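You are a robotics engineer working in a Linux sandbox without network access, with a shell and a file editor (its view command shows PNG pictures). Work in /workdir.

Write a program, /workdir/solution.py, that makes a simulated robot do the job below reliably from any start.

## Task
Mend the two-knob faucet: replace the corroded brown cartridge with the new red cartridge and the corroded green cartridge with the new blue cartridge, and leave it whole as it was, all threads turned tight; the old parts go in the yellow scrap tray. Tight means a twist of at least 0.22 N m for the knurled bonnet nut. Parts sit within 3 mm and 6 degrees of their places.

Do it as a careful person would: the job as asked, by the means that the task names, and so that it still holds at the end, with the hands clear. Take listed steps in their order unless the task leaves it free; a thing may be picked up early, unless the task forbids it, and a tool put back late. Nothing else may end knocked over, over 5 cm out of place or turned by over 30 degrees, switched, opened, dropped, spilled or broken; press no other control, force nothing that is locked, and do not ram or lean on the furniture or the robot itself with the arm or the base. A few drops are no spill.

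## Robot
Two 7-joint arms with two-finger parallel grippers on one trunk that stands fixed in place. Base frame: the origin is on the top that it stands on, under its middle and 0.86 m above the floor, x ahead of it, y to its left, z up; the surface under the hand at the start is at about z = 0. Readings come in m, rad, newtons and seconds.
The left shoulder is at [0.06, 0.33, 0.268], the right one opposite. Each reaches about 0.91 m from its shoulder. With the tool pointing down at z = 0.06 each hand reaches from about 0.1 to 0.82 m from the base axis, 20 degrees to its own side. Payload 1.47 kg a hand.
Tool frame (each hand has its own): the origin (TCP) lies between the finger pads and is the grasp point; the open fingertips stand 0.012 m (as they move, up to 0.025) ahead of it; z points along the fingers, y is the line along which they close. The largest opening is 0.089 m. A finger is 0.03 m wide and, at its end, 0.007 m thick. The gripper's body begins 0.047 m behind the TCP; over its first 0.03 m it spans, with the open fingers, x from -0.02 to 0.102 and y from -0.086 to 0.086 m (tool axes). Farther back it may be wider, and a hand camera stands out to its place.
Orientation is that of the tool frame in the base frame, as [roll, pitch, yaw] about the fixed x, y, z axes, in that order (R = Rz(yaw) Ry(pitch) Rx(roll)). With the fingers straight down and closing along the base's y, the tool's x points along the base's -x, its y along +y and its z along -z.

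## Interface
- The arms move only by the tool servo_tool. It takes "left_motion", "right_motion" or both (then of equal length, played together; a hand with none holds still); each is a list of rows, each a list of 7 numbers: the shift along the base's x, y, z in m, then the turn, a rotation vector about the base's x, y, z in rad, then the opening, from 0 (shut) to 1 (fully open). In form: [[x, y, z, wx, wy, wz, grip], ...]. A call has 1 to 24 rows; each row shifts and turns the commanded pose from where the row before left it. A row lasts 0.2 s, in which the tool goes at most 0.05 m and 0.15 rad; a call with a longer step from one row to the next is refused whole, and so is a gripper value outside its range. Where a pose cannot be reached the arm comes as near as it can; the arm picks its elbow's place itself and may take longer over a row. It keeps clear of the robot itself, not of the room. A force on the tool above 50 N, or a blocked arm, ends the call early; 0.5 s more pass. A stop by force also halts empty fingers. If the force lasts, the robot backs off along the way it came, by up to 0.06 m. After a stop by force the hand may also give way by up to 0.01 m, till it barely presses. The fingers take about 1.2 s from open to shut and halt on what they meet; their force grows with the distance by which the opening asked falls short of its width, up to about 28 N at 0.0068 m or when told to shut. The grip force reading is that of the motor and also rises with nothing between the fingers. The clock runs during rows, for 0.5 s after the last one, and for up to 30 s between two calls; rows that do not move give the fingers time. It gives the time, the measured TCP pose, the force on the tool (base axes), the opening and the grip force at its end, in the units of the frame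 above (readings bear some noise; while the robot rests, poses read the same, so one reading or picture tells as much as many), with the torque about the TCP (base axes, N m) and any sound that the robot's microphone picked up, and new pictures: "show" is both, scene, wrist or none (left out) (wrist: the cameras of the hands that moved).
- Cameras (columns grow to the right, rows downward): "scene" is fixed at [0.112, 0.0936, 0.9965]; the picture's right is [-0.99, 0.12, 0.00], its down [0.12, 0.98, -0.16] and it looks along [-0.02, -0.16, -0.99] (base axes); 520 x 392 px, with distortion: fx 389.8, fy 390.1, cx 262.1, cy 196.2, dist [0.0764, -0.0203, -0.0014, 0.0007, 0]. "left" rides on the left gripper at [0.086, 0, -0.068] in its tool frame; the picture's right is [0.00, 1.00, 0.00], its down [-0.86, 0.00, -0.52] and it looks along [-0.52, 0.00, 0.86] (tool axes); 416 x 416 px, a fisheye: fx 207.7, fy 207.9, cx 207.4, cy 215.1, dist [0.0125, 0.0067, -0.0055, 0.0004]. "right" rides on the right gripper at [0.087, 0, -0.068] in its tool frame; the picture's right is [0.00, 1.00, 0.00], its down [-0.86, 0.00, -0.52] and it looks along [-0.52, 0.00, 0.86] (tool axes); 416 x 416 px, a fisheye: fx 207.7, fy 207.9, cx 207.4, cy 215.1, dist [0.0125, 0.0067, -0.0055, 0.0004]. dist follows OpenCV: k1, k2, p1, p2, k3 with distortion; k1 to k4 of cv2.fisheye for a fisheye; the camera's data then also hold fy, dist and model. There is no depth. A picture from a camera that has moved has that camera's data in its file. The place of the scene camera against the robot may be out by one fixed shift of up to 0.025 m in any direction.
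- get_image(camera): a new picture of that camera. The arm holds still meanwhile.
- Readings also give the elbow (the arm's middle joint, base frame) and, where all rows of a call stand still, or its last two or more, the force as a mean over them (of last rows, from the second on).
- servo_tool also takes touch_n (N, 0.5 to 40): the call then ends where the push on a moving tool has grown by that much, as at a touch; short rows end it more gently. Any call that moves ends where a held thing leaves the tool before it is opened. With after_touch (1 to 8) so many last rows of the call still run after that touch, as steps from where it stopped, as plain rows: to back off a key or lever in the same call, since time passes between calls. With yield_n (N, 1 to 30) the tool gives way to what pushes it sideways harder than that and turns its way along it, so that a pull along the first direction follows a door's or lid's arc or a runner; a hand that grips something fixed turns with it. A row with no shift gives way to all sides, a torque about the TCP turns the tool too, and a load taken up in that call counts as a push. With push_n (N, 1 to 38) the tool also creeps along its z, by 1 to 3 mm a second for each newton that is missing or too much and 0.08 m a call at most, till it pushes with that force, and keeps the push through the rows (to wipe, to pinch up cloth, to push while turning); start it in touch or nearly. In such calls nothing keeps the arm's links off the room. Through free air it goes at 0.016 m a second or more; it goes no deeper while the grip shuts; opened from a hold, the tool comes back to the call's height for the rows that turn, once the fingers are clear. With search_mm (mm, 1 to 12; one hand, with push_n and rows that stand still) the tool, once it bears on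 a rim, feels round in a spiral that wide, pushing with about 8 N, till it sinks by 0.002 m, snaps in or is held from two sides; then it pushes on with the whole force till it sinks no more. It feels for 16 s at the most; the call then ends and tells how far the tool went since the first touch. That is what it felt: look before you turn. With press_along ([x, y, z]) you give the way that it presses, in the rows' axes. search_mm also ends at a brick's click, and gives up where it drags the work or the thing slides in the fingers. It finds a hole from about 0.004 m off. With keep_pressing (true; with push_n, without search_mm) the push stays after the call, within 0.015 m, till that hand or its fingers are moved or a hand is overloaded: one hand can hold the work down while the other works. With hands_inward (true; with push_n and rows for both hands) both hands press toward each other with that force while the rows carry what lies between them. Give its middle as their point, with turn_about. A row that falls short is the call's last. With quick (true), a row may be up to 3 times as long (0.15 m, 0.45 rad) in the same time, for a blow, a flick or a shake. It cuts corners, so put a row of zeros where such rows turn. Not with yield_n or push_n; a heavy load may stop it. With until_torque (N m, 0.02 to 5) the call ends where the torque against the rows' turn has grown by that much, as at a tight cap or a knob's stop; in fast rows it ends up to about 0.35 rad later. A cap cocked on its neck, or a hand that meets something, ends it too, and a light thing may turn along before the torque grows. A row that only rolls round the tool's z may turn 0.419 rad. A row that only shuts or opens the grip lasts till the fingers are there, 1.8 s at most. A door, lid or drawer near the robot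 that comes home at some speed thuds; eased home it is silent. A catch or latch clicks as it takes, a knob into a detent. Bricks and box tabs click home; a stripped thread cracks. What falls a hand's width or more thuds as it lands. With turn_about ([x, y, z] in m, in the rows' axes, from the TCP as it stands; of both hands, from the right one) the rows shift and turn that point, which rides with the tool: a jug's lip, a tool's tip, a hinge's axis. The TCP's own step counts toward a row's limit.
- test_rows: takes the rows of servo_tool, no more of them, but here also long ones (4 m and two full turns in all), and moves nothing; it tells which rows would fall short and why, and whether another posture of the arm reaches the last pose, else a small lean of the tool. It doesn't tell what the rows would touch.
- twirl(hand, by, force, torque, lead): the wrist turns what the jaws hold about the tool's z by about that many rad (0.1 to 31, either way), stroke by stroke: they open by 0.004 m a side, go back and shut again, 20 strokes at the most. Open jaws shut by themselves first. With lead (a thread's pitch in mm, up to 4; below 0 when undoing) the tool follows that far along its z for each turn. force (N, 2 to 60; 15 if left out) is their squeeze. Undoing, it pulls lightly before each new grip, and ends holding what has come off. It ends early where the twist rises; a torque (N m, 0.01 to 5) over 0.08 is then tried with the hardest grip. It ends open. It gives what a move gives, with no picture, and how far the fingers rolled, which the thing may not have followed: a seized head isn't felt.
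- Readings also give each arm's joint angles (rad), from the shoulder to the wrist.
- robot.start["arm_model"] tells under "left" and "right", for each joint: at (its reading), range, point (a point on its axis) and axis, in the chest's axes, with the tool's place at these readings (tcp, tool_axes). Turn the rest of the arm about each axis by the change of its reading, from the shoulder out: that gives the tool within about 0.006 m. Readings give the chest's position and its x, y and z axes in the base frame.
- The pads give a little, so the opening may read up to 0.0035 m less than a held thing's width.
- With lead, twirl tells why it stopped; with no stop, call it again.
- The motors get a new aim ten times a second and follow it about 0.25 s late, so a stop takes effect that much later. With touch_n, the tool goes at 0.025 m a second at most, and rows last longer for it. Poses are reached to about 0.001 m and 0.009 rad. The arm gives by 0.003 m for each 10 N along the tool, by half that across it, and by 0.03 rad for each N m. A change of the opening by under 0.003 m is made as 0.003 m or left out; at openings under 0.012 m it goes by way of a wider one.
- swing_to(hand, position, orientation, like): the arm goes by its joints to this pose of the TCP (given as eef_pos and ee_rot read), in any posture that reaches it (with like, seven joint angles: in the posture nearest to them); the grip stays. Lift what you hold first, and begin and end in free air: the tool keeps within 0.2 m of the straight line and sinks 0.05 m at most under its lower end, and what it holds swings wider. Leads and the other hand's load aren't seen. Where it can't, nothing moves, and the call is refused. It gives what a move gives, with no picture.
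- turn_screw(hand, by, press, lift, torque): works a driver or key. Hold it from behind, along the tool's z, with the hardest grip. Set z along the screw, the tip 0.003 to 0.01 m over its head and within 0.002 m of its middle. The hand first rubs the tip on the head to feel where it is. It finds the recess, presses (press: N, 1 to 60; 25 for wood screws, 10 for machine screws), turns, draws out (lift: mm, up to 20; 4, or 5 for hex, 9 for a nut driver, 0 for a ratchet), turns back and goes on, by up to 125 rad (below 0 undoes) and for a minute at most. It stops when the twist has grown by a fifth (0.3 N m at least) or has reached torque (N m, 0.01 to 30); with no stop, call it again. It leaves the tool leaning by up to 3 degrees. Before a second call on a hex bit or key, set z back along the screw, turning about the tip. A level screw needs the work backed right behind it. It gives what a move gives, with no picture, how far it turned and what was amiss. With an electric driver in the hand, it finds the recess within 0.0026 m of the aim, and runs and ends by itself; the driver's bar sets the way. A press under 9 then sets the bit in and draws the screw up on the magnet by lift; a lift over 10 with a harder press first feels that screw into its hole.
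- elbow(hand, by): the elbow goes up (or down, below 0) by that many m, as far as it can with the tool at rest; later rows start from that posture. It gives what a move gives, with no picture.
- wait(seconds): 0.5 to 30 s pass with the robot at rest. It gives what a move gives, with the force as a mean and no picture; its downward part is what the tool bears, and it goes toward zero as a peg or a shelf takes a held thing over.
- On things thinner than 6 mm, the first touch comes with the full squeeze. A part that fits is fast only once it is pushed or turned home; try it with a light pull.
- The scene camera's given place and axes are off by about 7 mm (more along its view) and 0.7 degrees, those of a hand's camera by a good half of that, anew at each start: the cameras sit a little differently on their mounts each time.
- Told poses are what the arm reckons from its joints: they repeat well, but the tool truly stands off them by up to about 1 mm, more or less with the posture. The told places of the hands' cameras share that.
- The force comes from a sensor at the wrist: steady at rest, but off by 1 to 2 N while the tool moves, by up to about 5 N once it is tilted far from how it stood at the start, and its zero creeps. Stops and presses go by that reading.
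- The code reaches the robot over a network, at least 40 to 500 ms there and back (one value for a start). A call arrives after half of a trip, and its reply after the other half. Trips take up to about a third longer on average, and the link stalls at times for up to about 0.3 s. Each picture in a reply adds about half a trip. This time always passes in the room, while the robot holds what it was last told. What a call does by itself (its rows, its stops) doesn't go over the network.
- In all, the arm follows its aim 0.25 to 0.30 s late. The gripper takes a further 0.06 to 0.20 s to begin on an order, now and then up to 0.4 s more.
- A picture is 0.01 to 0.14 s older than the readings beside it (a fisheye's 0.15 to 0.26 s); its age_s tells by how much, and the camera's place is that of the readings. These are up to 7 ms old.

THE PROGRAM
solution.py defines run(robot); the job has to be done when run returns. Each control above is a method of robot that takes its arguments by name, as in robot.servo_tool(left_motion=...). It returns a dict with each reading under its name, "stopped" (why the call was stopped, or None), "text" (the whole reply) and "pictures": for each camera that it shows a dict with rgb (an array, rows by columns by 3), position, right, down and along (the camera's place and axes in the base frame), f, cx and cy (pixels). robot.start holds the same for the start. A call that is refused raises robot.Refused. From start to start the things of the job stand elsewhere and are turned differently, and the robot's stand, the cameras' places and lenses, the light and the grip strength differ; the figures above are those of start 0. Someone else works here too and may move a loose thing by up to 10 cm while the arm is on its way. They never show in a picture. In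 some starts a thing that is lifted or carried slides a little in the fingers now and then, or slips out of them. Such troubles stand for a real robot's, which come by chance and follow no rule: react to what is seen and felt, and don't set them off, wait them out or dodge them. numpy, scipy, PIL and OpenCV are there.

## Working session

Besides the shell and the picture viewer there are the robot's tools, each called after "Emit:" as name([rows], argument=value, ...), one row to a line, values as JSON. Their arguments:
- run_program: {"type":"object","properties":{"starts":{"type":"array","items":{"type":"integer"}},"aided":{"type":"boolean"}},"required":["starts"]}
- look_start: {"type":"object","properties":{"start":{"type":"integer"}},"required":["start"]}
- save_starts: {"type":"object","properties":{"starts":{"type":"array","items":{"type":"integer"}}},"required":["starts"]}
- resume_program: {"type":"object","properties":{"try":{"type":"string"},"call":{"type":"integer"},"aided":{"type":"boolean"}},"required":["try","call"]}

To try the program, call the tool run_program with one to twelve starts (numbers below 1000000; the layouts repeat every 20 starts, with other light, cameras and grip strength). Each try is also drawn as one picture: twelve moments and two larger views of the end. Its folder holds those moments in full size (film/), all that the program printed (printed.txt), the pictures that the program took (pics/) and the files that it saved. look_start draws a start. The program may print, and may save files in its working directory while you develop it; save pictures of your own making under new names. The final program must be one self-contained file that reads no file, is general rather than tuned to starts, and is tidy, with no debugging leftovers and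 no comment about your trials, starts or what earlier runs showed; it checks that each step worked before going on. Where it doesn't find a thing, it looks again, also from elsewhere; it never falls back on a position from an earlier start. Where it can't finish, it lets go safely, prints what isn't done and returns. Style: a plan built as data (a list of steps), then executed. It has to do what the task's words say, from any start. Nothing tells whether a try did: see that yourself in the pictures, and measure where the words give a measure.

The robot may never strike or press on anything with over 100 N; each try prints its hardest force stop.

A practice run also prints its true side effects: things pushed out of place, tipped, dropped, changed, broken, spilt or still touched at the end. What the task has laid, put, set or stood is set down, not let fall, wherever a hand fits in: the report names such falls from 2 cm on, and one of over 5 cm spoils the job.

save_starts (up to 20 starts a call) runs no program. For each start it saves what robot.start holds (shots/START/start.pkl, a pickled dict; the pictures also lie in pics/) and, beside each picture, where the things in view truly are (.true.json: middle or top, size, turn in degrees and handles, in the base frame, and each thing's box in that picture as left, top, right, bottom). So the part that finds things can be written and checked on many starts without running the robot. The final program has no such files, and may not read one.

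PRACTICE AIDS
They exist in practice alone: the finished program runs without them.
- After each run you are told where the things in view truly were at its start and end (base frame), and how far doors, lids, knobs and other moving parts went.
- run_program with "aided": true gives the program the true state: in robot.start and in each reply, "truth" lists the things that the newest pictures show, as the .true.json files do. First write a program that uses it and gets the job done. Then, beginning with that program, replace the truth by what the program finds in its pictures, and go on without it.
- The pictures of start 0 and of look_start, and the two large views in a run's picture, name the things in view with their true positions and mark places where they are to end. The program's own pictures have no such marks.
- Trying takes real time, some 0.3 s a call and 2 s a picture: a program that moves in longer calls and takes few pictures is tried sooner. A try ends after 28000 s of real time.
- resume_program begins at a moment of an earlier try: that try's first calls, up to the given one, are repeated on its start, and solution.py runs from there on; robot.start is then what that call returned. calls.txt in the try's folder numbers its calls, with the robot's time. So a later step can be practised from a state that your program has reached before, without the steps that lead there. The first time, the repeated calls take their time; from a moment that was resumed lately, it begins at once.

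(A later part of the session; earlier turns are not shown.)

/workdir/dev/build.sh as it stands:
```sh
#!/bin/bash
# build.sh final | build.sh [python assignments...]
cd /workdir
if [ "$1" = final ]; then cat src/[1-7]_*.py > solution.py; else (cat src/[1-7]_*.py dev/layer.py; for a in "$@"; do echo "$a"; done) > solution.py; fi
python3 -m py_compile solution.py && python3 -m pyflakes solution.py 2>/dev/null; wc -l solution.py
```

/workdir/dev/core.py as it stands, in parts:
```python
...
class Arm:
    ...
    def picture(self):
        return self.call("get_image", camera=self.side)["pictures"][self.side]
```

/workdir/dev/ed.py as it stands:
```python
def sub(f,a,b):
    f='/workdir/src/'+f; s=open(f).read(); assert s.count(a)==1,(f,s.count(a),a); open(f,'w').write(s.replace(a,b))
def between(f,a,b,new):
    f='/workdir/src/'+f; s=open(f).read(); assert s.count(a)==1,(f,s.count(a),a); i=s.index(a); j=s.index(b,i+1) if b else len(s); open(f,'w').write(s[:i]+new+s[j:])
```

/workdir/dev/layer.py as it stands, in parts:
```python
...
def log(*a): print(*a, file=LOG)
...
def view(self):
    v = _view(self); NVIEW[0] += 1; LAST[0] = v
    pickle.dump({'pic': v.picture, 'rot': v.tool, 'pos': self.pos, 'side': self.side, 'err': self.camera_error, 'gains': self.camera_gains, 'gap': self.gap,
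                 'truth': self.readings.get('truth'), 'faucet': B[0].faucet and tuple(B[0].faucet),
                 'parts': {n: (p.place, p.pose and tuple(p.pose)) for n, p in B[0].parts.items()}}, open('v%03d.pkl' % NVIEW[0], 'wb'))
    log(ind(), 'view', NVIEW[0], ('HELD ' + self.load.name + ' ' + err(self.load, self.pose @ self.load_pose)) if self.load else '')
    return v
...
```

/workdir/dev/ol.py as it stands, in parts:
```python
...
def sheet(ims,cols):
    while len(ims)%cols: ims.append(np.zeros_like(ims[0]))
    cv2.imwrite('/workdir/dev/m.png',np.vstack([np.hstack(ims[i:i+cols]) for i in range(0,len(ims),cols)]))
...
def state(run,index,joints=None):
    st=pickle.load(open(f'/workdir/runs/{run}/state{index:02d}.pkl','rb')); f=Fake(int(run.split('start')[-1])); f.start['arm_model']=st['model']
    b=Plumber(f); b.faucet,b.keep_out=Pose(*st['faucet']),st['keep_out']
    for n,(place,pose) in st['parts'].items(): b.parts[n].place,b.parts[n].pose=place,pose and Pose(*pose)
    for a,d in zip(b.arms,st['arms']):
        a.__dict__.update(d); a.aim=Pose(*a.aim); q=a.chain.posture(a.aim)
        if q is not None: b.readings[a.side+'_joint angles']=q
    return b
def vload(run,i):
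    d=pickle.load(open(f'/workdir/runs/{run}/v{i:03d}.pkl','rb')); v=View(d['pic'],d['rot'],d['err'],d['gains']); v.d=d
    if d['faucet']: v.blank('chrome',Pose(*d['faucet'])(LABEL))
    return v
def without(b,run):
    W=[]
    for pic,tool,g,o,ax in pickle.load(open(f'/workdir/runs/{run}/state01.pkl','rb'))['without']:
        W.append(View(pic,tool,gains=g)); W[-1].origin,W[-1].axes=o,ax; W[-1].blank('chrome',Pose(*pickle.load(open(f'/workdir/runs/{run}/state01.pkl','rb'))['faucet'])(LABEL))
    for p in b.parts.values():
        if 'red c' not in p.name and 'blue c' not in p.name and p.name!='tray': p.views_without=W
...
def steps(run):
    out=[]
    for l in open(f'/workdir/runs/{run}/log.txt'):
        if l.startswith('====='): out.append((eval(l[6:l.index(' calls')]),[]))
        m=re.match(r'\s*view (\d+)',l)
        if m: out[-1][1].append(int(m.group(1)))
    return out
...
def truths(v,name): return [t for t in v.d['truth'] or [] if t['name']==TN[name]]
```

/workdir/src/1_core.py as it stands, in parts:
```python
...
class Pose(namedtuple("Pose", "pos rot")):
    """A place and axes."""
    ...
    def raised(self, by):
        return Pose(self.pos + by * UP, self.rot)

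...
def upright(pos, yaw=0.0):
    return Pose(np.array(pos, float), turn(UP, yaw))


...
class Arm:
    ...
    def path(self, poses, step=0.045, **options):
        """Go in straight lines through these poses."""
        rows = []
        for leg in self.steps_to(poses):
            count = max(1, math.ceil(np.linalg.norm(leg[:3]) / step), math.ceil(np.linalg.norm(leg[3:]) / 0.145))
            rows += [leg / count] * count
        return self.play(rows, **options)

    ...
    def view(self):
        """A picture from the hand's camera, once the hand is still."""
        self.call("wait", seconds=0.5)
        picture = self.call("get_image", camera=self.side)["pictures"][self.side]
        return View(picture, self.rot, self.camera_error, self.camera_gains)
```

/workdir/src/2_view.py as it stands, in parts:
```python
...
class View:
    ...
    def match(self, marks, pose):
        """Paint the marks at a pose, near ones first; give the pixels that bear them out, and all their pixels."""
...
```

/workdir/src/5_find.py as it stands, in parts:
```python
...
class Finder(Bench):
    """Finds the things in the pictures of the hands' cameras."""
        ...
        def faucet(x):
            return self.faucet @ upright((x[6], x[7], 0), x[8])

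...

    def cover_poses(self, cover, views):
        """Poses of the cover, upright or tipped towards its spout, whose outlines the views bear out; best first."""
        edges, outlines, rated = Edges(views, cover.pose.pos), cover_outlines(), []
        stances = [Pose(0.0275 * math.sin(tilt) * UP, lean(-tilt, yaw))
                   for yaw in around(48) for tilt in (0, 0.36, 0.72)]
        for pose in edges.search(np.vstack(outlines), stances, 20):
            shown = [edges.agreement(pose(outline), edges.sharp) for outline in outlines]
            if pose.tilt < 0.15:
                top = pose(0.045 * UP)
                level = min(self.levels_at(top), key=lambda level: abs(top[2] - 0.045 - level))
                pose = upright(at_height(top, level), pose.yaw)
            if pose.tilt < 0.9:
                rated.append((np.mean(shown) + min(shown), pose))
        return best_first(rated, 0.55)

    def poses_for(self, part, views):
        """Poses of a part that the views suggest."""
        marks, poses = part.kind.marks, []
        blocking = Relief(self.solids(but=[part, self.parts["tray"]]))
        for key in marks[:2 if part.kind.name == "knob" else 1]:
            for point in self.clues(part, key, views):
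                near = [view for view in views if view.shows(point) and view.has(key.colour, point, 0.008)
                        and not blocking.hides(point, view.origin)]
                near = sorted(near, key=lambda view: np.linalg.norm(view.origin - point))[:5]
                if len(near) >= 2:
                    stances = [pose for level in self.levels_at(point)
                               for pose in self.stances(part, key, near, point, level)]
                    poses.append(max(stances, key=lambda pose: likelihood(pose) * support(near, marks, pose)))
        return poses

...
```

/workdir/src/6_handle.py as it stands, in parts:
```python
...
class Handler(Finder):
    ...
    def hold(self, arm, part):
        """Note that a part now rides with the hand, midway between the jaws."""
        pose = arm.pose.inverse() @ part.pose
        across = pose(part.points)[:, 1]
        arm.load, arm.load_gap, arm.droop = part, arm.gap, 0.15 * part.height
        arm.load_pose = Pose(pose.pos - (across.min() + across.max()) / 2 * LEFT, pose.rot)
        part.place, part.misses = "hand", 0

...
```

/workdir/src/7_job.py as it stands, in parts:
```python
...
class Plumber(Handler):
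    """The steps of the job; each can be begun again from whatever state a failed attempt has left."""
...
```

```bash
cd /workdir; sed -n "/#370 /,/#399 /p" runs/064_start142/log.txt | cut -c1-190; python3 - <<'E'
exec(open('/workdir/dev/ol.py').read())
ims=[]
for i in range(39,45):
    v=vload('064_start142',i); print(i,[(t['centre'],t['tilt'],t['yaw']) for t in truths(v,'cover')]); ims.append(v.picture['rgb'][:,:,::-1].copy())
sheet(ims,3)
E
```

```text
       #370 l t570  3 {'touch_n': 2.5} [ 0.2913 -0.2394  0.1095] j7 2.81  F [-0.3, 0.1, -2.5] Tz -0.01 g 0.0208 stopped in row 2 (left hand): TOUCH 
       #371 l t572  1  [ 0.2913 -0.2395  0.1095] j7 2.81  F [-0.2, -0.1, -0.1] Tz -0.01 g 0.0444  
       #372 l t573  3  [ 0.2912 -0.2384  0.1545] j7 2.80  F [-0.1, 0.0, -0.6] Tz -0.02 g 0.0444  
    > confirm left cover cpu19
       view 39 
    < confirm (True, 'q 0.69', '[ 0.291 -0.219  0.052] tilt 0 ERR [ 1.   0.2 -0. ] ttilt 0 tyaw 179.0')
===== ('fit_cover', 'cover') calls 374 t 574.3 real 12:23:16
> fit_cover cover cpu19
  > take_off cover cpu19
    > park cover cpu19
  > bring cover   cpu19
    > stand_up cover cpu19
      > park cover cpu19
    > sight_faucet  cpu19
       #376 l t576  1  [ 0.2917 -0.2389  0.1646] j7 2.79  F [-0.2, 0.1, -0.2] Tz -0.01 g 0.0444  
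       #377 l t580 swing_to 1  [ 0.3416 -0.0509  0.2147] j0.8 0.0 0.1 2.0 -0.0 1.1 0.2 OFF 0.07 F [0.0, 0.1, -0.5] Tz -0.02 g 0.0444  
       #378 l t584 swing_to 1  [0.3051 0.1306 0.1905] j0.7 -0.5 -0.0 2.6 -0.0 1.0 -2.4 OFF 0.02 F [-0.2, 0.0, -0.2] Tz -0.02 g 0.0444  
       #380 l t586  1  [0.3055 0.1297 0.1903] j7 -2.45  F [0.2, 0.0, -0.3] Tz -0.02 g 0.0444  
       view 40 
       #383 l t590 swing_to 1  [0.3058 0.0102 0.1892] j0.9 -0.2 0.0 2.3 0.0 1.0 -2.2 OFF 0.02 F [-0.2, 0.0, -0.2] Tz -0.01 g 0.0444  
       #385 l t591  1  [0.306  0.0104 0.1909] j7 -2.23  F [-0.4, 0.2, -0.4] Tz -0.01 g 0.0448  
       view 41 
    < sight_faucet [0.2862 0.0701 0.    ] yaw 0.007 ERR [0.2 0.1] tyaw -90.0
    > pick cover  cpu19
      > take_up cover  cpu19
         #388 l t596 swing_to 1  [0.2802 0.2906 0.245 ] j0.2 -0.9 -0.0 2.7 -0.0 1.4 -2.4 OFF 0.04 F [-0.3, -0.1, -0.5] Tz -0.01 g 0.0444  
         #389 l t597 swing_to 1  [0.3093 0.4218 0.2768] j-0.3 -0.8 -0.0 2.5 -0.0 1.4 -2.5 OFF 0.05 F [0.0, -0.1, -0.4] Tz -0.02 g 0.0444  
         #390 l t600 swing_to 1  [0.2606 0.5693 0.3   ] j-0.8 -0.6 -0.0 2.4 -0.0 1.4 -2.6 OFF 0.06 F [-0.3, -0.2, -0.1] Tz -0.02 g 0.0444  
         #392 l t601  1  [0.26   0.5704 0.3009] j7 -2.59  F [-0.4, 0.1, -0.1] Tz -0.02 g 0.0448  
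         #393 r t604 swing_to 1  [ 0.2796 -0.3066  0.2201] j0.1 -0.9 -0.0 2.8 -0.0 1.3 -1.5 OFF 0.01 F [0.5, -0.3, 0.0] Tz 0.0 g 0.0216  
         #394 r t605 swing_to 1  [ 0.2904 -0.2405  0.1636] j0.4 -0.8 -0.0 2.9 -0.0 1.0 -1.2 OFF 0.01 F [0.6, -0.4, -0.3] Tz -0.01 g 0.0216  
         #396 r t608  1 {'touch_n': 8} [ 0.2909 -0.2409  0.1356] j7 -1.20  F [0.7, -0.1, -0.2] Tz -0.01 g 0.0456  
        > confirm right cover cpu20
           view 42 
        < confirm (False, 'q -0.70', '[ 0.291 -0.219  0.052] tilt 0 ERR [37.  49.2 22. ] ttilt 47 tyaw -167.0')
        > locate cover cpu20
           #400 r t611  1  [ 0.2915 -0.2408  0.1631] j7 -1.20  F [0.6, -0.1, 0.0] Tz 0.0 g 0.0456  
           #401 r t613 swing_to 1  [ 0.2908 -0.2535  0.2403] j0.3 -0.8 -0.0 2.7 -0.0 1.3 -1.2 OFF 0.01 F [0.6, -0.1, -0.3] Tz 0.0 g 0.0456  
           #403 r t614  1  [ 0.2913 -0.2518  0.2402] j7 -1.21  F [0.7, -0.3, -0.3] Tz -0.01 g 0.0456  
           view 43 
           #406 r t618 swing_to 1  [ 0.291  -0.2529  0.2399] j0.3 -0.8 -0.0 2.7 -0.0 1.3 -2.0 OFF 0.01 F [0.8, -0.3, -0.2] Tz 0.0 g 0.0456  
           #408 r t620  1  [ 0.291  -0.2529  0.24  ] j7 -2.02  F [0.8, -0.2, -0.2] Tz 0.0 g 0.0456  
           view 44 
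           #411 r t627 swing_to 1  [ 0.291  -0.2527  0.2398] j0.3 -0.8 0.0 2.7 0.0 1.3 1.8 OFF 0.02 F [0.9, -0.2, 0.0] Tz 0.0 g 0.0456  
           #413 r t629  1  [ 0.2911 -0.2526  0.24  ] j7 1.85  F [0.7, -0.3, 0.1] Tz -0.01 g 0.0456  
           view 45 
          > ranked cover  cpu21
          < ranked [('0.38', '[ 0.254 -0.268  0.029] tilt 47 ERR [-0.1 -0.3 -1.1] ttilt 47 tyaw -167.0'), ('0.22', '[ 0.258 -0.263  0.051] tilt 13 ERR [ 4.1  5.2 20.9] ttilt 47 tyaw -167.0')
           #416 r t640 swing_to 1  [ 0.2594 -0.2962  0.2399] j0.2 -1.0 -0.0 2.8 -0.0 1.4 -1.4 OFF 0.02 F [0.9, 0.1, -0.1] Tz 0.0 g 0.0456  
           #418 r t642  1  [ 0.2606 -0.2955  0.24  ] j7 -1.36  F [0.7, -0.2, 0.3] Tz 0.0 g 0.0456  
           view 46 
           #421 r t646 swing_to 1  [ 0.2598 -0.296   0.2396] j0.2 -1.0 -0.0 2.8 -0.0 1.4 -2.2 OFF 0.03 F [0.6, -0.5, 0.3] Tz 0.0 g 0.0456  
           #423 r t648  1  [ 0.2599 -0.2961  0.2397] j7 -2.17  F [0.7, -0.4, 0.1] Tz -0.01 g 0.0456  
           view 47 
           #426 r t655 swing_to 1  [ 0.2601 -0.2964  0.2394] j0.2 -1.0 -0.0 2.8 -0.0 1.4 1.7 OFF 0.00 F [0.6, -0.2, 0.1] Tz 0.0 g 0.0456  
           #428 r t656  1  [ 0.2595 -0.2955  0.2406] j7 1.72  F [0.7, -0.6, 0.0] Tz -0.01 g 0.0456  
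           view 48 
          > ranked cover  cpu26
          < ranked [('0.38', '[ 0.255 -0.269  0.029] tilt 49 ERR [ 0.6 -1.  -0.8] ttilt 47 tyaw -167.0'), ('0.23', '[ 0.252 -0.264  0.052] tilt 0 ERR [-1.8  3.9 22. ] ttilt 47 tyaw -167.0')]
        < locate [ 0.255 -0.269  0.029] tilt 49 ERR [ 0.6 -1.  -0.8] ttilt 47 tyaw -167.0
         #431 r t664 swing_to 1  [ 0.252  -0.2543  0.1665] j0.9 -0.4 0.1 2.7 -0.5 1.5 2.6 OFF 0.05 F [1.1, -0.4, 0.0] Tz -0.12 g 0.0456  
         #433 r t668  2 {'touch_n': 8} [ 0.2515 -0.255   0.1171] j7 2.66  F [0.9, -0.2, 0.4] Tz -0.09 g 0.0456  
        > confirm right cover cpu30
           view 49 
        < confirm (True, 'q 0.45', '[ 0.254 -0.268  0.029] tilt 49 ERR [ 0.1 -0.3 -0.8] ttilt 47 tyaw -167.0')
        > lower_around right cover  cpu30
           #436 r t671  1  [ 0.2508 -0.2542  0.1174] j7 2.66  F [1.1, -0.4, 0.3] Tz -0.12 g 0.0456  
           #437 r t672  1  [ 0.2518 -0.2537  0.1162] j7 2.66  F [1.0, -0.4, 0.1] Tz -0.11 g 0.0456  
           #438 r t673  1  [ 0.2508 -0.2544  0.1172] j7 2.66  F [1.1, -0.3, 0.2] Tz -0.11 g 0.0456  
           #439 r t675  1 {'touch_n': 5} [ 0.2508 -0.2546  0.0897] j7 2.73  F [0.7, -0.5, -0.1] Tz -0.07 g 0.0456  
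           #440 r t676  1  [ 0.2518 -0.2539  0.0899] j7 2.73  F [0.9, -0.4, 0.1] Tz -0.08 g 0.0456  
           #441 r t677  1  [ 0.2517 -0.2539  0.0898] j7 2.72  F [1.3, -0.2, -0.1] Tz -0.13 g 0.0456  
         #442 r t679  1  [ 0.2517 -0.254   0.0897] j7 2.73  F [1.2, -0.6, 0.1] Tz -0.12 g 0.0208  
         #443 r t680  3  [ 0.2508 -0.254   0.1098] j7 2.68  F [0.9, -0.7, -2.4] Tz -0.08 g 0.0208  
     #445 r t685  15  [0.2746 0.0699 0.2354] j1.0 -0.1 0.1 2.1 0.0 1.1 1.1  F [0.7, -0.7, -2.5] Tz -0.01 g 0.0208  
   #446 r t688  2 {'touch_n': 2.5} [0.2741 0.07   0.1865] j7 1.07  F [0.6, -0.4, -2.0] Tz -0.01 g 0.0208 stopped in row 2 (right hand): TOUCH 
   TROUBLE the cover does not pass over the stems
> back_off  cpu30
> fit_cover cover cpu30
  > take_off cover cpu30
    > park cover cpu30
       #448 r t691  7  [ 0.2803 -0.0588  0.2401] j0.9 -0.4 0.0 2.4 0.0 1.1 1.5  F [0.6, -0.4, -2.1] Tz -0.01 g 0.0208  
       #449 r t702  9 {'touch_n': 8} [ 0.2907 -0.2383  0.1411] j0.5 -0.7 -0.1 2.9 -0.1 1.0 2.0  F [1.0, -0.4, -1.6] Tz 0.0 g 0.0208  
       view 50 HELD cover [ 0.291 -0.216  0.102] tilt 0 ERR [ -0.4 -12.2  12.2] ttilt 1 tyaw 180.0
      > set_down right  cpu31
         #452 r t707  3 {'touch_n': 2.5} [ 0.2908 -0.2386  0.103 ] j7 2.00  F [0.6, -0.3, -2.1] Tz 0.0 g 0.0208 stopped in row 3 (right hand): TOUCH 
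         #453 r t708  1  [ 0.291  -0.2385  0.1032] j7 2.00  F [0.9, -0.7, 0.2] Tz -0.01 g 0.0456  
         #454 r t710  3  [ 0.2902 -0.2384  0.1486] j7 2.00  F [0.8, -0.5, 0.0] Tz 0.0 g 0.0456  
      > confirm right cover cpu31
         view 51 
      < confirm (False, 'q 0.02', '[ 0.291 -0.217  0.052] tilt 0 ERR [ -0.4 -11.5  -0. ] ttilt 0 tyaw -180.0')
      > locate cover cpu31
         #458 r t713  1  [ 0.2906 -0.2384  0.1634] j7 2.00  F [0.8, -0.3, -0.1] Tz -0.01 g 0.0456  
         #459 r t718 swing_to 1  [ 0.2911 -0.2505  0.2405] j0.3 -0.8 -0.0 2.7 -0.0 1.3 -1.2 OFF 0.01 F [0.8, -0.5, 0.2] Tz -0.01 g 0.0456  
         #461 r t719  1  [ 0.2909 -0.2503  0.2402] j7 -1.20  F [0.8, -0.3, 0.4] Tz -0.01 g 0.0456  
         view 52 
         #464 r t723 swing_to 1  [ 0.2909 -0.2503  0.24  ] j0.3 -0.8 -0.0 2.7 -0.0 1.3 -2.0 OFF 0.01 F [0.8, -0.5, 0.2] Tz 0.0 g 0.0456  
         #466 r t725  1  [ 0.2908 -0.2502  0.24  ] j7 -2.02  F [0.8, -0.6, 0.2] Tz 0.0 g 0.0456  
         view 53 
         #469 r t732 swing_to 1  [ 0.2908 -0.2503  0.2396] j0.3 -0.8 -0.0 2.7 -0.0 1.3 1.9 OFF 0.01 F [0.8, -0.4, 0.1] Tz 0.0 g 0.0456  
         #471 r t734  1  [ 0.2909 -0.2504  0.2406] j7 1.88  F [0.9, -0.3, 0.1] Tz -0.01 g 0.0456  
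         view 54 
        > ranked cover  cpu31
        < ranked [('0.68', '[ 0.292 -0.204  0.052] tilt 0 ERR [0.7 0.9 0. ] ttilt 0 tyaw -180.0'), ('0.68', '[ 0.292 -0.204  0.052] tilt 0 ERR [0.8 0.7 0. ] ttilt 0 tyaw -180.0'), ('0.68', '
      < locate [ 0.292 -0.204  0.052] tilt 0 ERR [0.7 0.9 0. ] ttilt 0 tyaw -180.0
  > bring cover   cpu35
    > stand_up cover cpu35
      > park cover cpu35
    > sight_faucet  cpu35
       #474 r t743 swing_to 1  [ 0.327  -0.4044  0.2724] j-0.3 -0.7 -0.0 2.5 -0.0 1.3 -0.4 OFF 0.01 F [0.8, -0.3, 0.2] Tz 0.0 g 0.0456  
       #475 r t746 swing_to 1  [ 0.2595 -0.5697  0.2997] j-0.8 -0.6 -0.0 2.4 -0.0 1.4 -2.6 OFF 0.06 F [1.0, -0.3, 0.2] Tz 0.0 g 0.0456  
       #477 r t748  1  [ 0.2608 -0.5699  0.2999] j7 -2.59  F [0.8, 0.0, 0.3] Tz 0.0 g 0.0456  
       #478 l t751 swing_to 1  [0.3773 0.3606 0.2452] j-0.1 -0.5 -0.0 2.5 -0.0 1.2 -2.5 OFF 0.01 F [-0.1, 0.1, 0.0] Tz -0.01 g 0.0444  
       #479 l t753 swing_to 1  [0.3048 0.1311 0.1902] j0.7 -0.5 -0.0 2.6 -0.0 1.0 -2.5 OFF 0.01 F [-0.1, 0.0, -0.7] Tz 0.0 g 0.0444  
       #481 l t755  1  [0.3056 0.1303 0.1905] j7 -2.46  F [0.0, -0.2, 0.1] Tz -0.01 g 0.0884  
       view 55 
       #484 l t758 swing_to 1  [0.3059 0.0103 0.1894] j0.9 -0.2 0.0 2.3 0.0 1.0 -2.2 OFF 0.02 F [-0.3, -0.2, 0.1] Tz -0.01 g 0.0884  
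       #486 l t760  1  [0.3074 0.0108 0.1904] j7 -2.23  F [-0.2, -0.3, -0.1] Tz -0.01 g 0.0884  
       view 56 
    < sight_faucet [0.2863 0.0699 0.    ] yaw 0.007 ERR [ 0.3 -0.1] tyaw -90.0
    > pick cover  cpu36
      > take_up cover  cpu36
         #489 l t764 swing_to 1  [0.2796 0.2911 0.2445] j0.2 -0.9 -0.0 2.7 -0.0 1.4 -2.4 OFF 0.03 F [-0.2, -0.2, -0.2] Tz -0.01 g 0.0884  
         #490 l t766 swing_to 1  [0.3085 0.4223 0.2764] j-0.3 -0.8 -0.1 2.5 -0.0 1.4 -2.5 OFF 0.05 F [-0.2, -0.2, -0.3] Tz -0.01 g 0.0884  
         #491 l t768 swing_to 1  [0.2602 0.5698 0.3   ] j-0.8 -0.6 -0.0 2.4 -0.0 1.4 -2.6 OFF 0.07 F [0.1, 0.0, -0.2] Tz -0.02 g 0.0884  
         #493 l t770  1  [0.26   0.5687 0.3   ] j7 -2.59  F [0.0, -0.4, -0.4] Tz -0.02 g 0.0884  
         #494 r t772 swing_to 1  [ 0.2795 -0.2945  0.2196] j0.2 -0.9 -0.0 2.8 -0.0 1.3 -1.4 OFF 0.01 F [0.7, -0.3, 0.1] Tz -0.01 g 0.0456  
         #495 r t774 swing_to 1  [ 0.2918 -0.226   0.1628] j0.4 -0.7 -0.0 2.8 -0.0 1.0 -1.1 OFF 0.01 F [1.0, -0.8, 0.1] Tz 0.0 g 0.0456  
         #497 r t776  1 {'touch_n': 8} [ 0.2913 -0.2266  0.1367] j7 -1.15  F [1.0, -0.3, 0.5] Tz 0.0 g 0.0456  
        > confirm right cover cpu36
           view 57 
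        < confirm (True, 'q 0.66', '[ 0.292 -0.204  0.052] tilt 0 ERR [0.6 1.  0. ] ttilt 0 tyaw -180.0')
        > lower_around right cover  cpu36
           #500 r t779  1  [ 0.292  -0.2261  0.1367] j7 -1.15  F [0.7, -0.4, 0.0] Tz 0.0 g 0.0456  
           #501 r t780  1  [ 0.292  -0.2261  0.1356] j7 -1.16  F [0.5, -0.3, 0.1] Tz 0.0 g 0.0456  
           #502 r t782  1  [ 0.2918 -0.226   0.1363] j7 -1.14  F [0.9, -0.3, 0.4] Tz 0.0 g 0.0456  
           #503 r t784  1 {'touch_n': 5} [ 0.2908 -0.2263  0.1093] j7 -1.14  F [0.6, -0.4, 0.7] Tz 0.0 g 0.0456  
           #504 r t785  1  [ 0.2918 -0.2257  0.1098] j7 -1.15  F [0.8, -0.4, 0.2] Tz 0.0 g 0.0456  
           #505 r t786  1  [ 0.2922 -0.2255  0.1087] j7 -1.16  F [0.8, -0.3, 0.3] Tz 0.0 g 0.0456  
         #506 r t788  1  [ 0.2918 -0.2256  0.1085] j7 -1.16  F [0.8, -0.4, 0.3] Tz 0.0 g 0.0208  
         #507 r t790  3  [ 0.2916 -0.2257  0.1288] j7 -1.15  F [0.9, -0.3, -2.1] Tz 0.0 g 0.0208  
     #509 r t794  15  [0.274  0.0713 0.2345] j0.9 -0.1 0.2 2.1 0.0 1.1 -2.1  F [0.8, -0.5, -2.1] Tz 0.0 g 0.0208  
   #510 r t795  1  [0.2739 0.0692 0.2354] j7 -2.07  F [0.8, -0.4, -2.3] Tz 0.0 g 0.0208  
   #511 r t796  1  [0.2741 0.071  0.2354] j7 -2.08  F [0.8, -0.5, -1.9] Tz -0.01 g 0.0208  
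   #512 r t799  2 {'touch_n': 2.5} [0.2737 0.07   0.1796] j7 -2.07  F [0.7, -0.5, -2.1] Tz 0.0 g 0.0208  
   view 58 HELD cover [0.252 0.07  0.141] tilt 0 ERR [-0.7 -0.5 17.4] ttilt 0 tyaw -89.0
   FAUCET [0.2863 0.0699 0.    ] yaw 0.007 ERR [ 0.3 -0.1] tyaw -90.0
  > feel_in right   cpu36
     #515 r t803  2 {'touch_n': 2.5} [0.2739 0.0702 0.1524] j7 -2.06  F [0.9, -0.4, -2.0] Tz 0.0 g 0.0208 stopped in row 2 (right hand): TOUCH 
     #516 r t821  3 {'push_n': 8, 'search_mm': 3} [0.2686 0.0671 0.1514] j7 -2.05  F [2.1, 5.7, 6.3] Tz 0.2 g 0.0212  ['the right tool went since the first touch: [-0.0052, -0.0036, -0.0009]
     #517 r t838  3 {'push_n': 8, 'search_mm': 3} [0.2715 0.0677 0.15  ] j7 -2.06  F [-3.4, 10.1, 4.4] Tz -0.14 g 0.0208  ['the right tool went since the first touch: [0.0029, 0.0004, -0.001
   #518 r t840  1 {'touch_n': 4} [0.2714 0.0676 0.1501] j7 -2.06  F [1.0, 1.5, -1.7] Tz -0.03 g 0.0208 stopped in row 1 (right hand): TOUCH 
   #519 r t841  1  [0.2715 0.0677 0.1501] j7 -2.06  F [0.6, -0.5, 0.2] Tz -0.01 g 0.0448  
   #520 r t842  3  [0.2717 0.0674 0.1946] j7 -2.07  F [0.8, -0.4, 0.3] Tz -0.02 g 0.0448  
   #521 r t844 swing_to 1  [0.306  0.1298 0.1904] j1.1 0.2 0.0 1.9 -0.0 1.0 -2.1 OFF 0.03 F [0.9, -0.7, 0.2] Tz -0.01 g 0.0448  
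   #523 r t846  1  [0.3058 0.1298 0.1895] j7 -2.05  F [0.8, -0.2, 0.2] Tz -0.01 g 0.0448  
   view 59 
   #526 r t850 swing_to 1  [0.3065 0.0104 0.19  ] j1.0 -0.1 -0.0 2.3 -0.0 1.0 -2.2 OFF 0.01 F [0.9, -0.3, 0.2] Tz -0.01 g 0.0448  
   #528 r t852  1  [0.3072 0.0094 0.1899] j7 -2.20  F [0.8, -0.4, 0.2] Tz -0.01 g 0.0448  
   view 60 
===== ('withdraw',) calls 530 t 853.4 real 12:30:03
> withdraw  cpu37
   #531 r t856 swing_to 1  [ 0.2794 -0.2803  0.2444] j0.3 -0.9 -0.0 2.7 -0.0 1.4 -2.4 OFF 0.04 F [1.0, -0.1, 0.3] Tz -0.01 g 0.0448  
   #532 r t858 swing_to 1  [ 0.3122 -0.4156  0.2758] j-0.3 -0.8 -0.0 2.5 -0.0 1.4 -2.5 OFF 0.02 F [0.6, -0.6, 0.3] Tz -0.01 g 0.0448  
   #533 r t860 swing_to 1  [ 0.2596 -0.5698  0.2999] j-0.8 -0.6 -0.0 2.4 -0.0 1.4 -2.6 OFF 0.06 F [0.7, -0.2, 0.2] Tz -0.01 g 0.0448  
   #535 r t862  1  [ 0.2607 -0.5695  0.2997] j7 -2.59  F [0.7, -0.2, 0.5] Tz 0.0 g 0.0448  
END 12:30:11
39 [([0.29, -0.219, 0.052], 0, 179.0)]
40 [([0.29, -0.219, 0.052], 0, 179.0)]
41 [([0.29, -0.219, 0.052], 0, 179.0)]
42 [([0.254, -0.268, 0.03], 47, -167.0)]
43 [([0.254, -0.268, 0.03], 47, -167.0)]
44 [([0.254, -0.268, 0.03], 47, -167.0)]
```

View /workdir/dev/m.png

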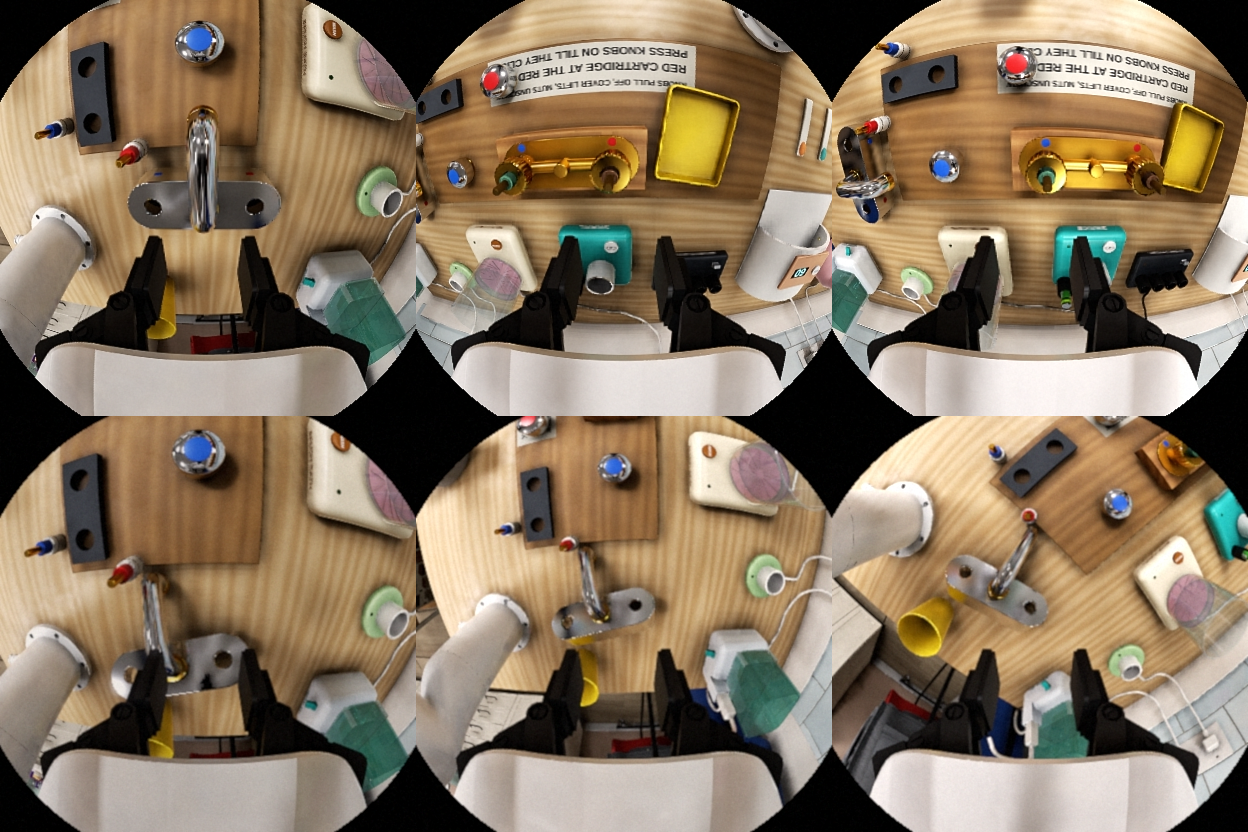

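```bash
cd /workdir; cat > /tmp/i.py <<'E'
exec(open('/workdir/dev/ol.py').read())
import inspect,textwrap
src=open('/workdir/src/5_find.py').read(); a=src.index('    def cover_poses'); b=src.index('    def poses_for')
new=textwrap.dedent(src[a:b]).replace('(0, 0.36, 0.72)','(0, 0.4, 0.8)').replace('pose.tilt < 0.9','pose.tilt < 1.05').replace('def cover_poses','def cp2'); exec(new)
cases=[]
for f in sorted(glob.glob('/workdir/runs/*/log.txt')):
    run=f.split('/')[-2]; vs=[]; n=0
    for l in open(f):
        m=re.match(r'\s*view (\d+)',l)
        if m: vs.append(int(m.group(1)))
        if '> locate' in l or '< ranked' in l: vs=[]
        if '> ranked cover' in l and vs and n<3 and os.path.exists(f[:-7]+'v%03d.pkl'%vs[0]) and os.path.exists(f[:-7]+'state01.pkl') or ('> ranked cover' in l and run=='063_start145' and n<3): cases.append((run,list(vs))); n+=1
print(len(cases))
for run,ids in cases[int(sys.argv[1])::2]:
    V=[vload(run,i) for i in ids]; b=state('061_start145' if run=='063_start145' else run,1); b.faucet=Pose(*V[0].d['faucet'])
    for n,(pl,po) in V[0].d['parts'].items(): b.parts[n].place,b.parts[n].pose=pl,po and Pose(*po)
    c=b.parts['cover']; T=[t for v in V for t in truths(v,'cover')]
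    out=[]
    for fn in (Finder.cover_poses,cp2):
        P=fn(b,c,V); out.append('none' if not P else 'err %s tilt %.0f'%(np.round((P[0]((-0.034,0,0.052))-T[0]['centre'])*1000) if T else '?',math.degrees(P[0].tilt)))
    print(run,len(ids),T and T[0]['tilt'],out,flush=True)
E
(timeout 550 python3 /tmp/i.py 0 > /tmp/i0.txt 2>&1 &) ; timeout 550 python3 /tmp/i.py 1 > /tmp/i1.txt 2>&1; sleep 15; sort /tmp/i0.txt /tmp/i1.txt
```

```text
025_start43 3 0 ['err [ 1. -1.  0.] tilt 0', 'err [ 1. -1.  0.] tilt 0']
029_start41 3 0 ['err [1. 0. 0.] tilt 0', 'err [1. 0. 0.] tilt 0']
029_start41 3 0 ['err [1. 0. 0.] tilt 0', 'err [1. 0. 0.] tilt 0']
029_start41 3 0 ['err [1. 0. 0.] tilt 0', 'err [1. 0. 0.] tilt 0']
031_start45 3 0 ['err [ 0. -0.  0.] tilt 0', 'err [ 0. -0.  0.] tilt 0']
031_start47 3 0 ['err [0. 0. 0.] tilt 0', 'err [0. 0. 0.] tilt 0']
031_start47 3 0 ['err [0. 1. 0.] tilt 0', 'err [0. 1. 0.] tilt 0']
031_start47 8 0 ['err [ 3. -1.  6.] tilt 9', 'err [ 3. -1.  6.] tilt 9']
031_start50 3 0 ['err [1. 0. 0.] tilt 0', 'err [1. 0. 0.] tilt 0']
031_start50 3 0 ['err [5. 6. 0.] tilt 0', 'err [5. 6. 0.] tilt 0']
031_start50 8 0 ['err [ 3. -0.  0.] tilt 0', 'err [ 3. -0.  0.] tilt 0']
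031_start53 3 40 ['err [-1.  0.  3.] tilt 40', 'err [-1.  0.  3.] tilt 40']
031_start53 3 40 ['err [-1.  8. -2.] tilt 44', 'err [-1.  8. -2.] tilt 44']
031_start53 8 40 ['err [-2. -1.  2.] tilt 36', 'err [-2. -1.  2.] tilt 36']
031_start56 3 0 ['err [ 0. -1.  0.] tilt 0', 'err [ 0. -1.  0.] tilt 0']
031_start56 3 0 ['err [-0. -1.  0.] tilt 0', 'err [-0. -1.  0.] tilt 0']
040_start78 3 31 ['err [-1.  1. -3.] tilt 33', 'err [-1.  1. -3.] tilt 33']
040_start78 3 31 ['err [-1. -0. -1.] tilt 32', 'err [-1. -0. -1.] tilt 32']
040_start78 8 31 ['err [-2. -1. -0.] tilt 34', 'err [-2. -1. -1.] tilt 34']
053_start110 3 40 ['err [ 1. -1.  0.] tilt 40', 'err [ 1. -1.  0.] tilt 40']
053_start110 3 40 ['err [-1. -1.  0.] tilt 40', 'err [-1. -1.  0.] tilt 40']
063_start145 3 50 ['none', 'err [ 1.  0. -1.] tilt 50']
063_start145 8 50 ['none', 'err [ 1. -2. -1.] tilt 51']
063_start145 8 50 ['none', 'none']
064_start142 3 47 ['err [ 1. -1. -1.] tilt 49', 'err [ 1. -1. -1.] tilt 48']
27
27
```

```bash
cd /workdir; python3 - <<'E'
exec(open('/workdir/dev/ed.py').read())
sub('5_find.py','(0, 0.36, 0.72)','(0, 0.4, 0.8)')
sub('5_find.py','if pose.tilt < 0.9:','if pose.tilt < 1.05:')
E
cat > /tmp/hook.py <<'E'
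_bring, _take_off, FIRST = Plumber.bring, Plumber.take_off, [True]
def take_off(self, part):
    if not FIRST[0]: return _take_off(self, part)
def bring(self, part, yaws, hover):
    if not FIRST[0]: return _bring(self, part, yaws, hover)
    FIRST[0] = False
    for a in self.arms: a.aim = a.pose
    arm = self.arms[1]; arm.asked_gap = 0; arm.resting = False; self.arms[0].resting = True
    part.pose = upright(arm.pos, self.faucet.yaw) @ upright(-part.kind.grip)
    self.hold(arm, part); arm.view()
    return arm, arm.pose.raised(-0.082)
Plumber.bring, Plumber.take_off = bring, take_off
_sd = Plumber.set_down
def set_down(self, arm, pose):
    arm.view(); return _sd(self, arm, pose)
Plumber.set_down = set_down
ATTEMPTS = 4
E
dev/build.sh "RESUME='/workdir/runs/061_start145/state16.pkl'" UNTIL=18 "$(cat /tmp/hook.py)"
```

```text
2079 solution.py
```

Emit:
resume_program(try="060_start145", call=1042, aided=true)

```text
start 145: the program ran to its end; ended at 1610 s after 68 calls; force stops 0; side effects: none; picture: runs/065_start145/film.png
truly, at the start (base frame, m): new red cartridge middle [0.243, -0.296, 0.01], turned 8.0 degrees; new blue cartridge middle [0.22, -0.14, 0.042], turned -144.0 degrees; chrome spout cover middle [0.251, 0.02, 0.096], turned -90.0 degrees; red faucet knob middle [0.285, 0.071, 0.106], turned -90.0 degrees; blue faucet knob middle [0.285, -0.031, 0.106], turned -90.0 degrees; scrap top [0.161, 0.01, 0.016], turned 6.0 degrees; brush washer key middle [0.41, -0.12, 0.038], slid to -0.0 (shut 0.0, open 0.003); brush washer middle [0.463, -0.14, 0.073], turned -90.0 degrees; shaker cradle middle [0.455, 0.048, 0.049], turned to -0.0 degrees (shut 0.0, open 8.0); shaker start key middle [0.41, 0.065, 0.035], slid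 to -0.0 (shut 0.0, open 0.003); brush washer plug middle [0.676, 0.16, 0.192], turned -90.0 degrees; faucet body middle [0.285, 0.02, 0.045], turned -90.0 degrees; toothbrush dock plug middle [0.676, -0.24, 0.192], turned -90.0 degrees; battery charger plug middle [0.676, 0.22, 0.192], turned -90.0 degrees; rechargeable battery middle [0.486, 0.004, 0.058], turned 0.0 degrees; charger switch middle [0.465, 0.24, 0.027], turned to -0.0 degrees (shut 0.0, open 50.0)
truly, at the end (base frame, m): new red cartridge middle [0.287, 0.073, 0.082], turned -45.0 degrees; new blue cartridge middle [0.286, -0.03, 0.082], turned -117.0 degrees; chrome spout cover middle [0.08, 0.191, 0.031], turned -104.0 degrees; knurled bonnet nut middle [0.286, 0.072, 0.075], turned 28.0 degrees; knurled bonnet nut middle [0.285, -0.03, 0.075], turned 72.0 degrees; red faucet knob middle [0.29, 0.191, 0.028], turned -60.0 degrees; blue faucet knob middle [0.307, -0.152, 0.028], turned -90.0 degrees; corroded brown cartridge middle [0.189, -0.006, 0.046], turned -90.0 degrees; corroded green cartridge middle [0.189, 0.034, 0.046], turned 1.0 degrees; scrap top [0.162, 0.011, 0.016], turned 6.0 degrees; flosser wand middle [0.421, -0.49, 0.126], turned -90.0 degrees; beaker middle [0.21, -0.47, 0.043], turned 0.0 degrees; wax warmer lid middle [0.5, 0.64, 0.12], turned to -0.0 degrees (shut 0.0, open 105.0); gel nail swatch middle [0.222, 0.48, 0.004], turned 0.0 degrees; wax warmer dial middle [0.408, 0.64, 0.034], turned to 0.0 degrees (shut 0.0, open 200.0); nail lamp timer key middle [0.448, 0.438, 0.086], slid to -0.0 (shut 0.0, open 0.003)
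truly, parts that move: brush washer key slides from 0 (shut) to 3 (open) mm: -0 at the start, -0 to -0 on the way, -0 at the end; shaker cradle turns from 0 (shut) to 8 (open) degrees: -0 at the start, -0 to -0 on the way, -0 at the end; shaker start key slides from 0 (shut) to 3 (open) mm: -0 at the start, -0 to -0 on the way, -0 at the end; charger switch turns from 0 (shut) to 50 (open) degrees: -0 at the start, -0 to -0 on the way, -0 at the end; nail lamp timer key slides from 0 (shut) to 3 (open) mm: -0 at the start, -0 to -0 on the way, -0 at the end; wax warmer lid turns from 0 (shut) to 105 (open) degrees: -0 at the start, -0 to -0 on the way, -0 at the end; wax warmer dial turns from 0 (shut) to 200 (open) degrees: 0 at the start, 0 to 0 on the way, 0 at the end
fit_cover cover: the cover does not pass over the stems
fit_cover cover: no hand gets at the cover
fit_cover cover: no hand gets at the cover
fit_cover cover: no hand gets at the cover
Not done: fit_cover cover; fit_knob red knob
```

```bash
cd /workdir; dev/build.sh final; awk 'length>120' solution.py | wc -l; diff /tmp/final_059.py solution.py; cp solution.py /tmp/final_066.py; cp -r src /tmp/src_066
```

```text
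1919 solution.py
0
209a210
>         self.droop = 0.0        # how far the load may have slid down in the fingers
806,807c807,812
<         """Poses that lead by way of the corners to the goal, over everything; a load stays as low as it can."""
<         body, floor = arm.body(), 0.0 if arm.load else TALLEST
---
>         """Poses that lead by way of the corners to the goal, over everything.
> 
>         A load stays low, but with room to slide in the fingers.
>         """
>         body = arm.body()
>         floor, clear = (0.0, 0.012 + arm.droop) if arm.load else (TALLEST, 0.012)
819c824
<         need = np.array([pose.pos[2] + max(0.0, 0.012 - relief.room(pose(body), min(0.0125, 0.002 + 0.2 * way)),
---
>         need = np.array([pose.pos[2] + max(0.0, clear - relief.room(pose(body), min(0.0125, 0.002 + 0.2 * way)),
1050a1056,1058
>     def valve_views(self, height):
>         return [self.look(self.faucet((0.02, side * 0.06, height))) for side in (1, -1)]
> 
1054c1062
<             views = [self.look(self.faucet((0.02, side * 0.06, height))) for side in (1, -1)]
---
>             views = self.valve_views(height)
1128c1136
<                    for yaw in around(48) for tilt in (0, 0.36, 0.72)]
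---
>                    for yaw in around(48) for tilt in (0, 0.4, 0.8)]
1135c1143
<             if pose.tilt < 0.9:
---
>             if pose.tilt < 1.05:
1355c1363
<         arm.load, arm.load_gap = part, arm.gap
---
>         arm.load, arm.load_gap, arm.droop = part, arm.gap, 0.15 * part.height
1468c1476
<             return self.reach(options, hover - SLACK, release_gap(arm), but).pose.raised(-SLACK)
---
>             return self.reach(options, hover + arm.droop - SLACK, release_gap(arm), but).pose.raised(-SLACK)
1476c1484
<         touched = arm.path([pose.raised(0.02), pose.raised(-0.03)], touch_n=2.5)["stopped"]
---
>         touched = arm.path([pose.raised(0.02 + arm.droop), pose.raised(-0.03)], touch_n=2.5)["stopped"]
1478c1486
<         if not touched or arm.pos[2] > pose.pos[2] + 0.014:
---
>         if not touched or arm.pos[2] > pose.pos[2] + 0.012 + arm.droop:
1531a1540
>             arm.droop = 0.025
1737c1746
<         if arm.pos[2] > pose.pos[2] + within + slack:
---
>         if not -within < arm.pos[2] - pose.pos[2] < within + slack:
1822c1831
<         """Lower the cover over the stems, and centre it in its play."""
---
>         """Lower the cover over the stems, centre it in its play, and see that it hides the nuts."""
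1824,1825c1833,1837
<         arm, pose = self.bring(cover, [(0, 0)], 0.082)
<         self.feel_in(arm, pose, 0.003)
---
>         arm, pose = self.bring(cover, [(0, 0)], 0.085)
>         arm.trim()
>         if arm.move(pose.raised(0.045), touch_n=2.5)["stopped"]:
>             raise Trouble("the cover does not pass over the stems")
>         self.feel_in(arm, pose, 0.003, slack=0.019)
1827a1840,1843
>         nuts = self.parts["red nut"], self.parts["blue nut"]
>         if np.mean([view.quality(nut.kind.marks, nut.pose) for view in self.valve_views(0.19) for nut in nuts]) > -0.4:
>             cover.place = None
>             raise Trouble("the cover is not over the nuts")
```

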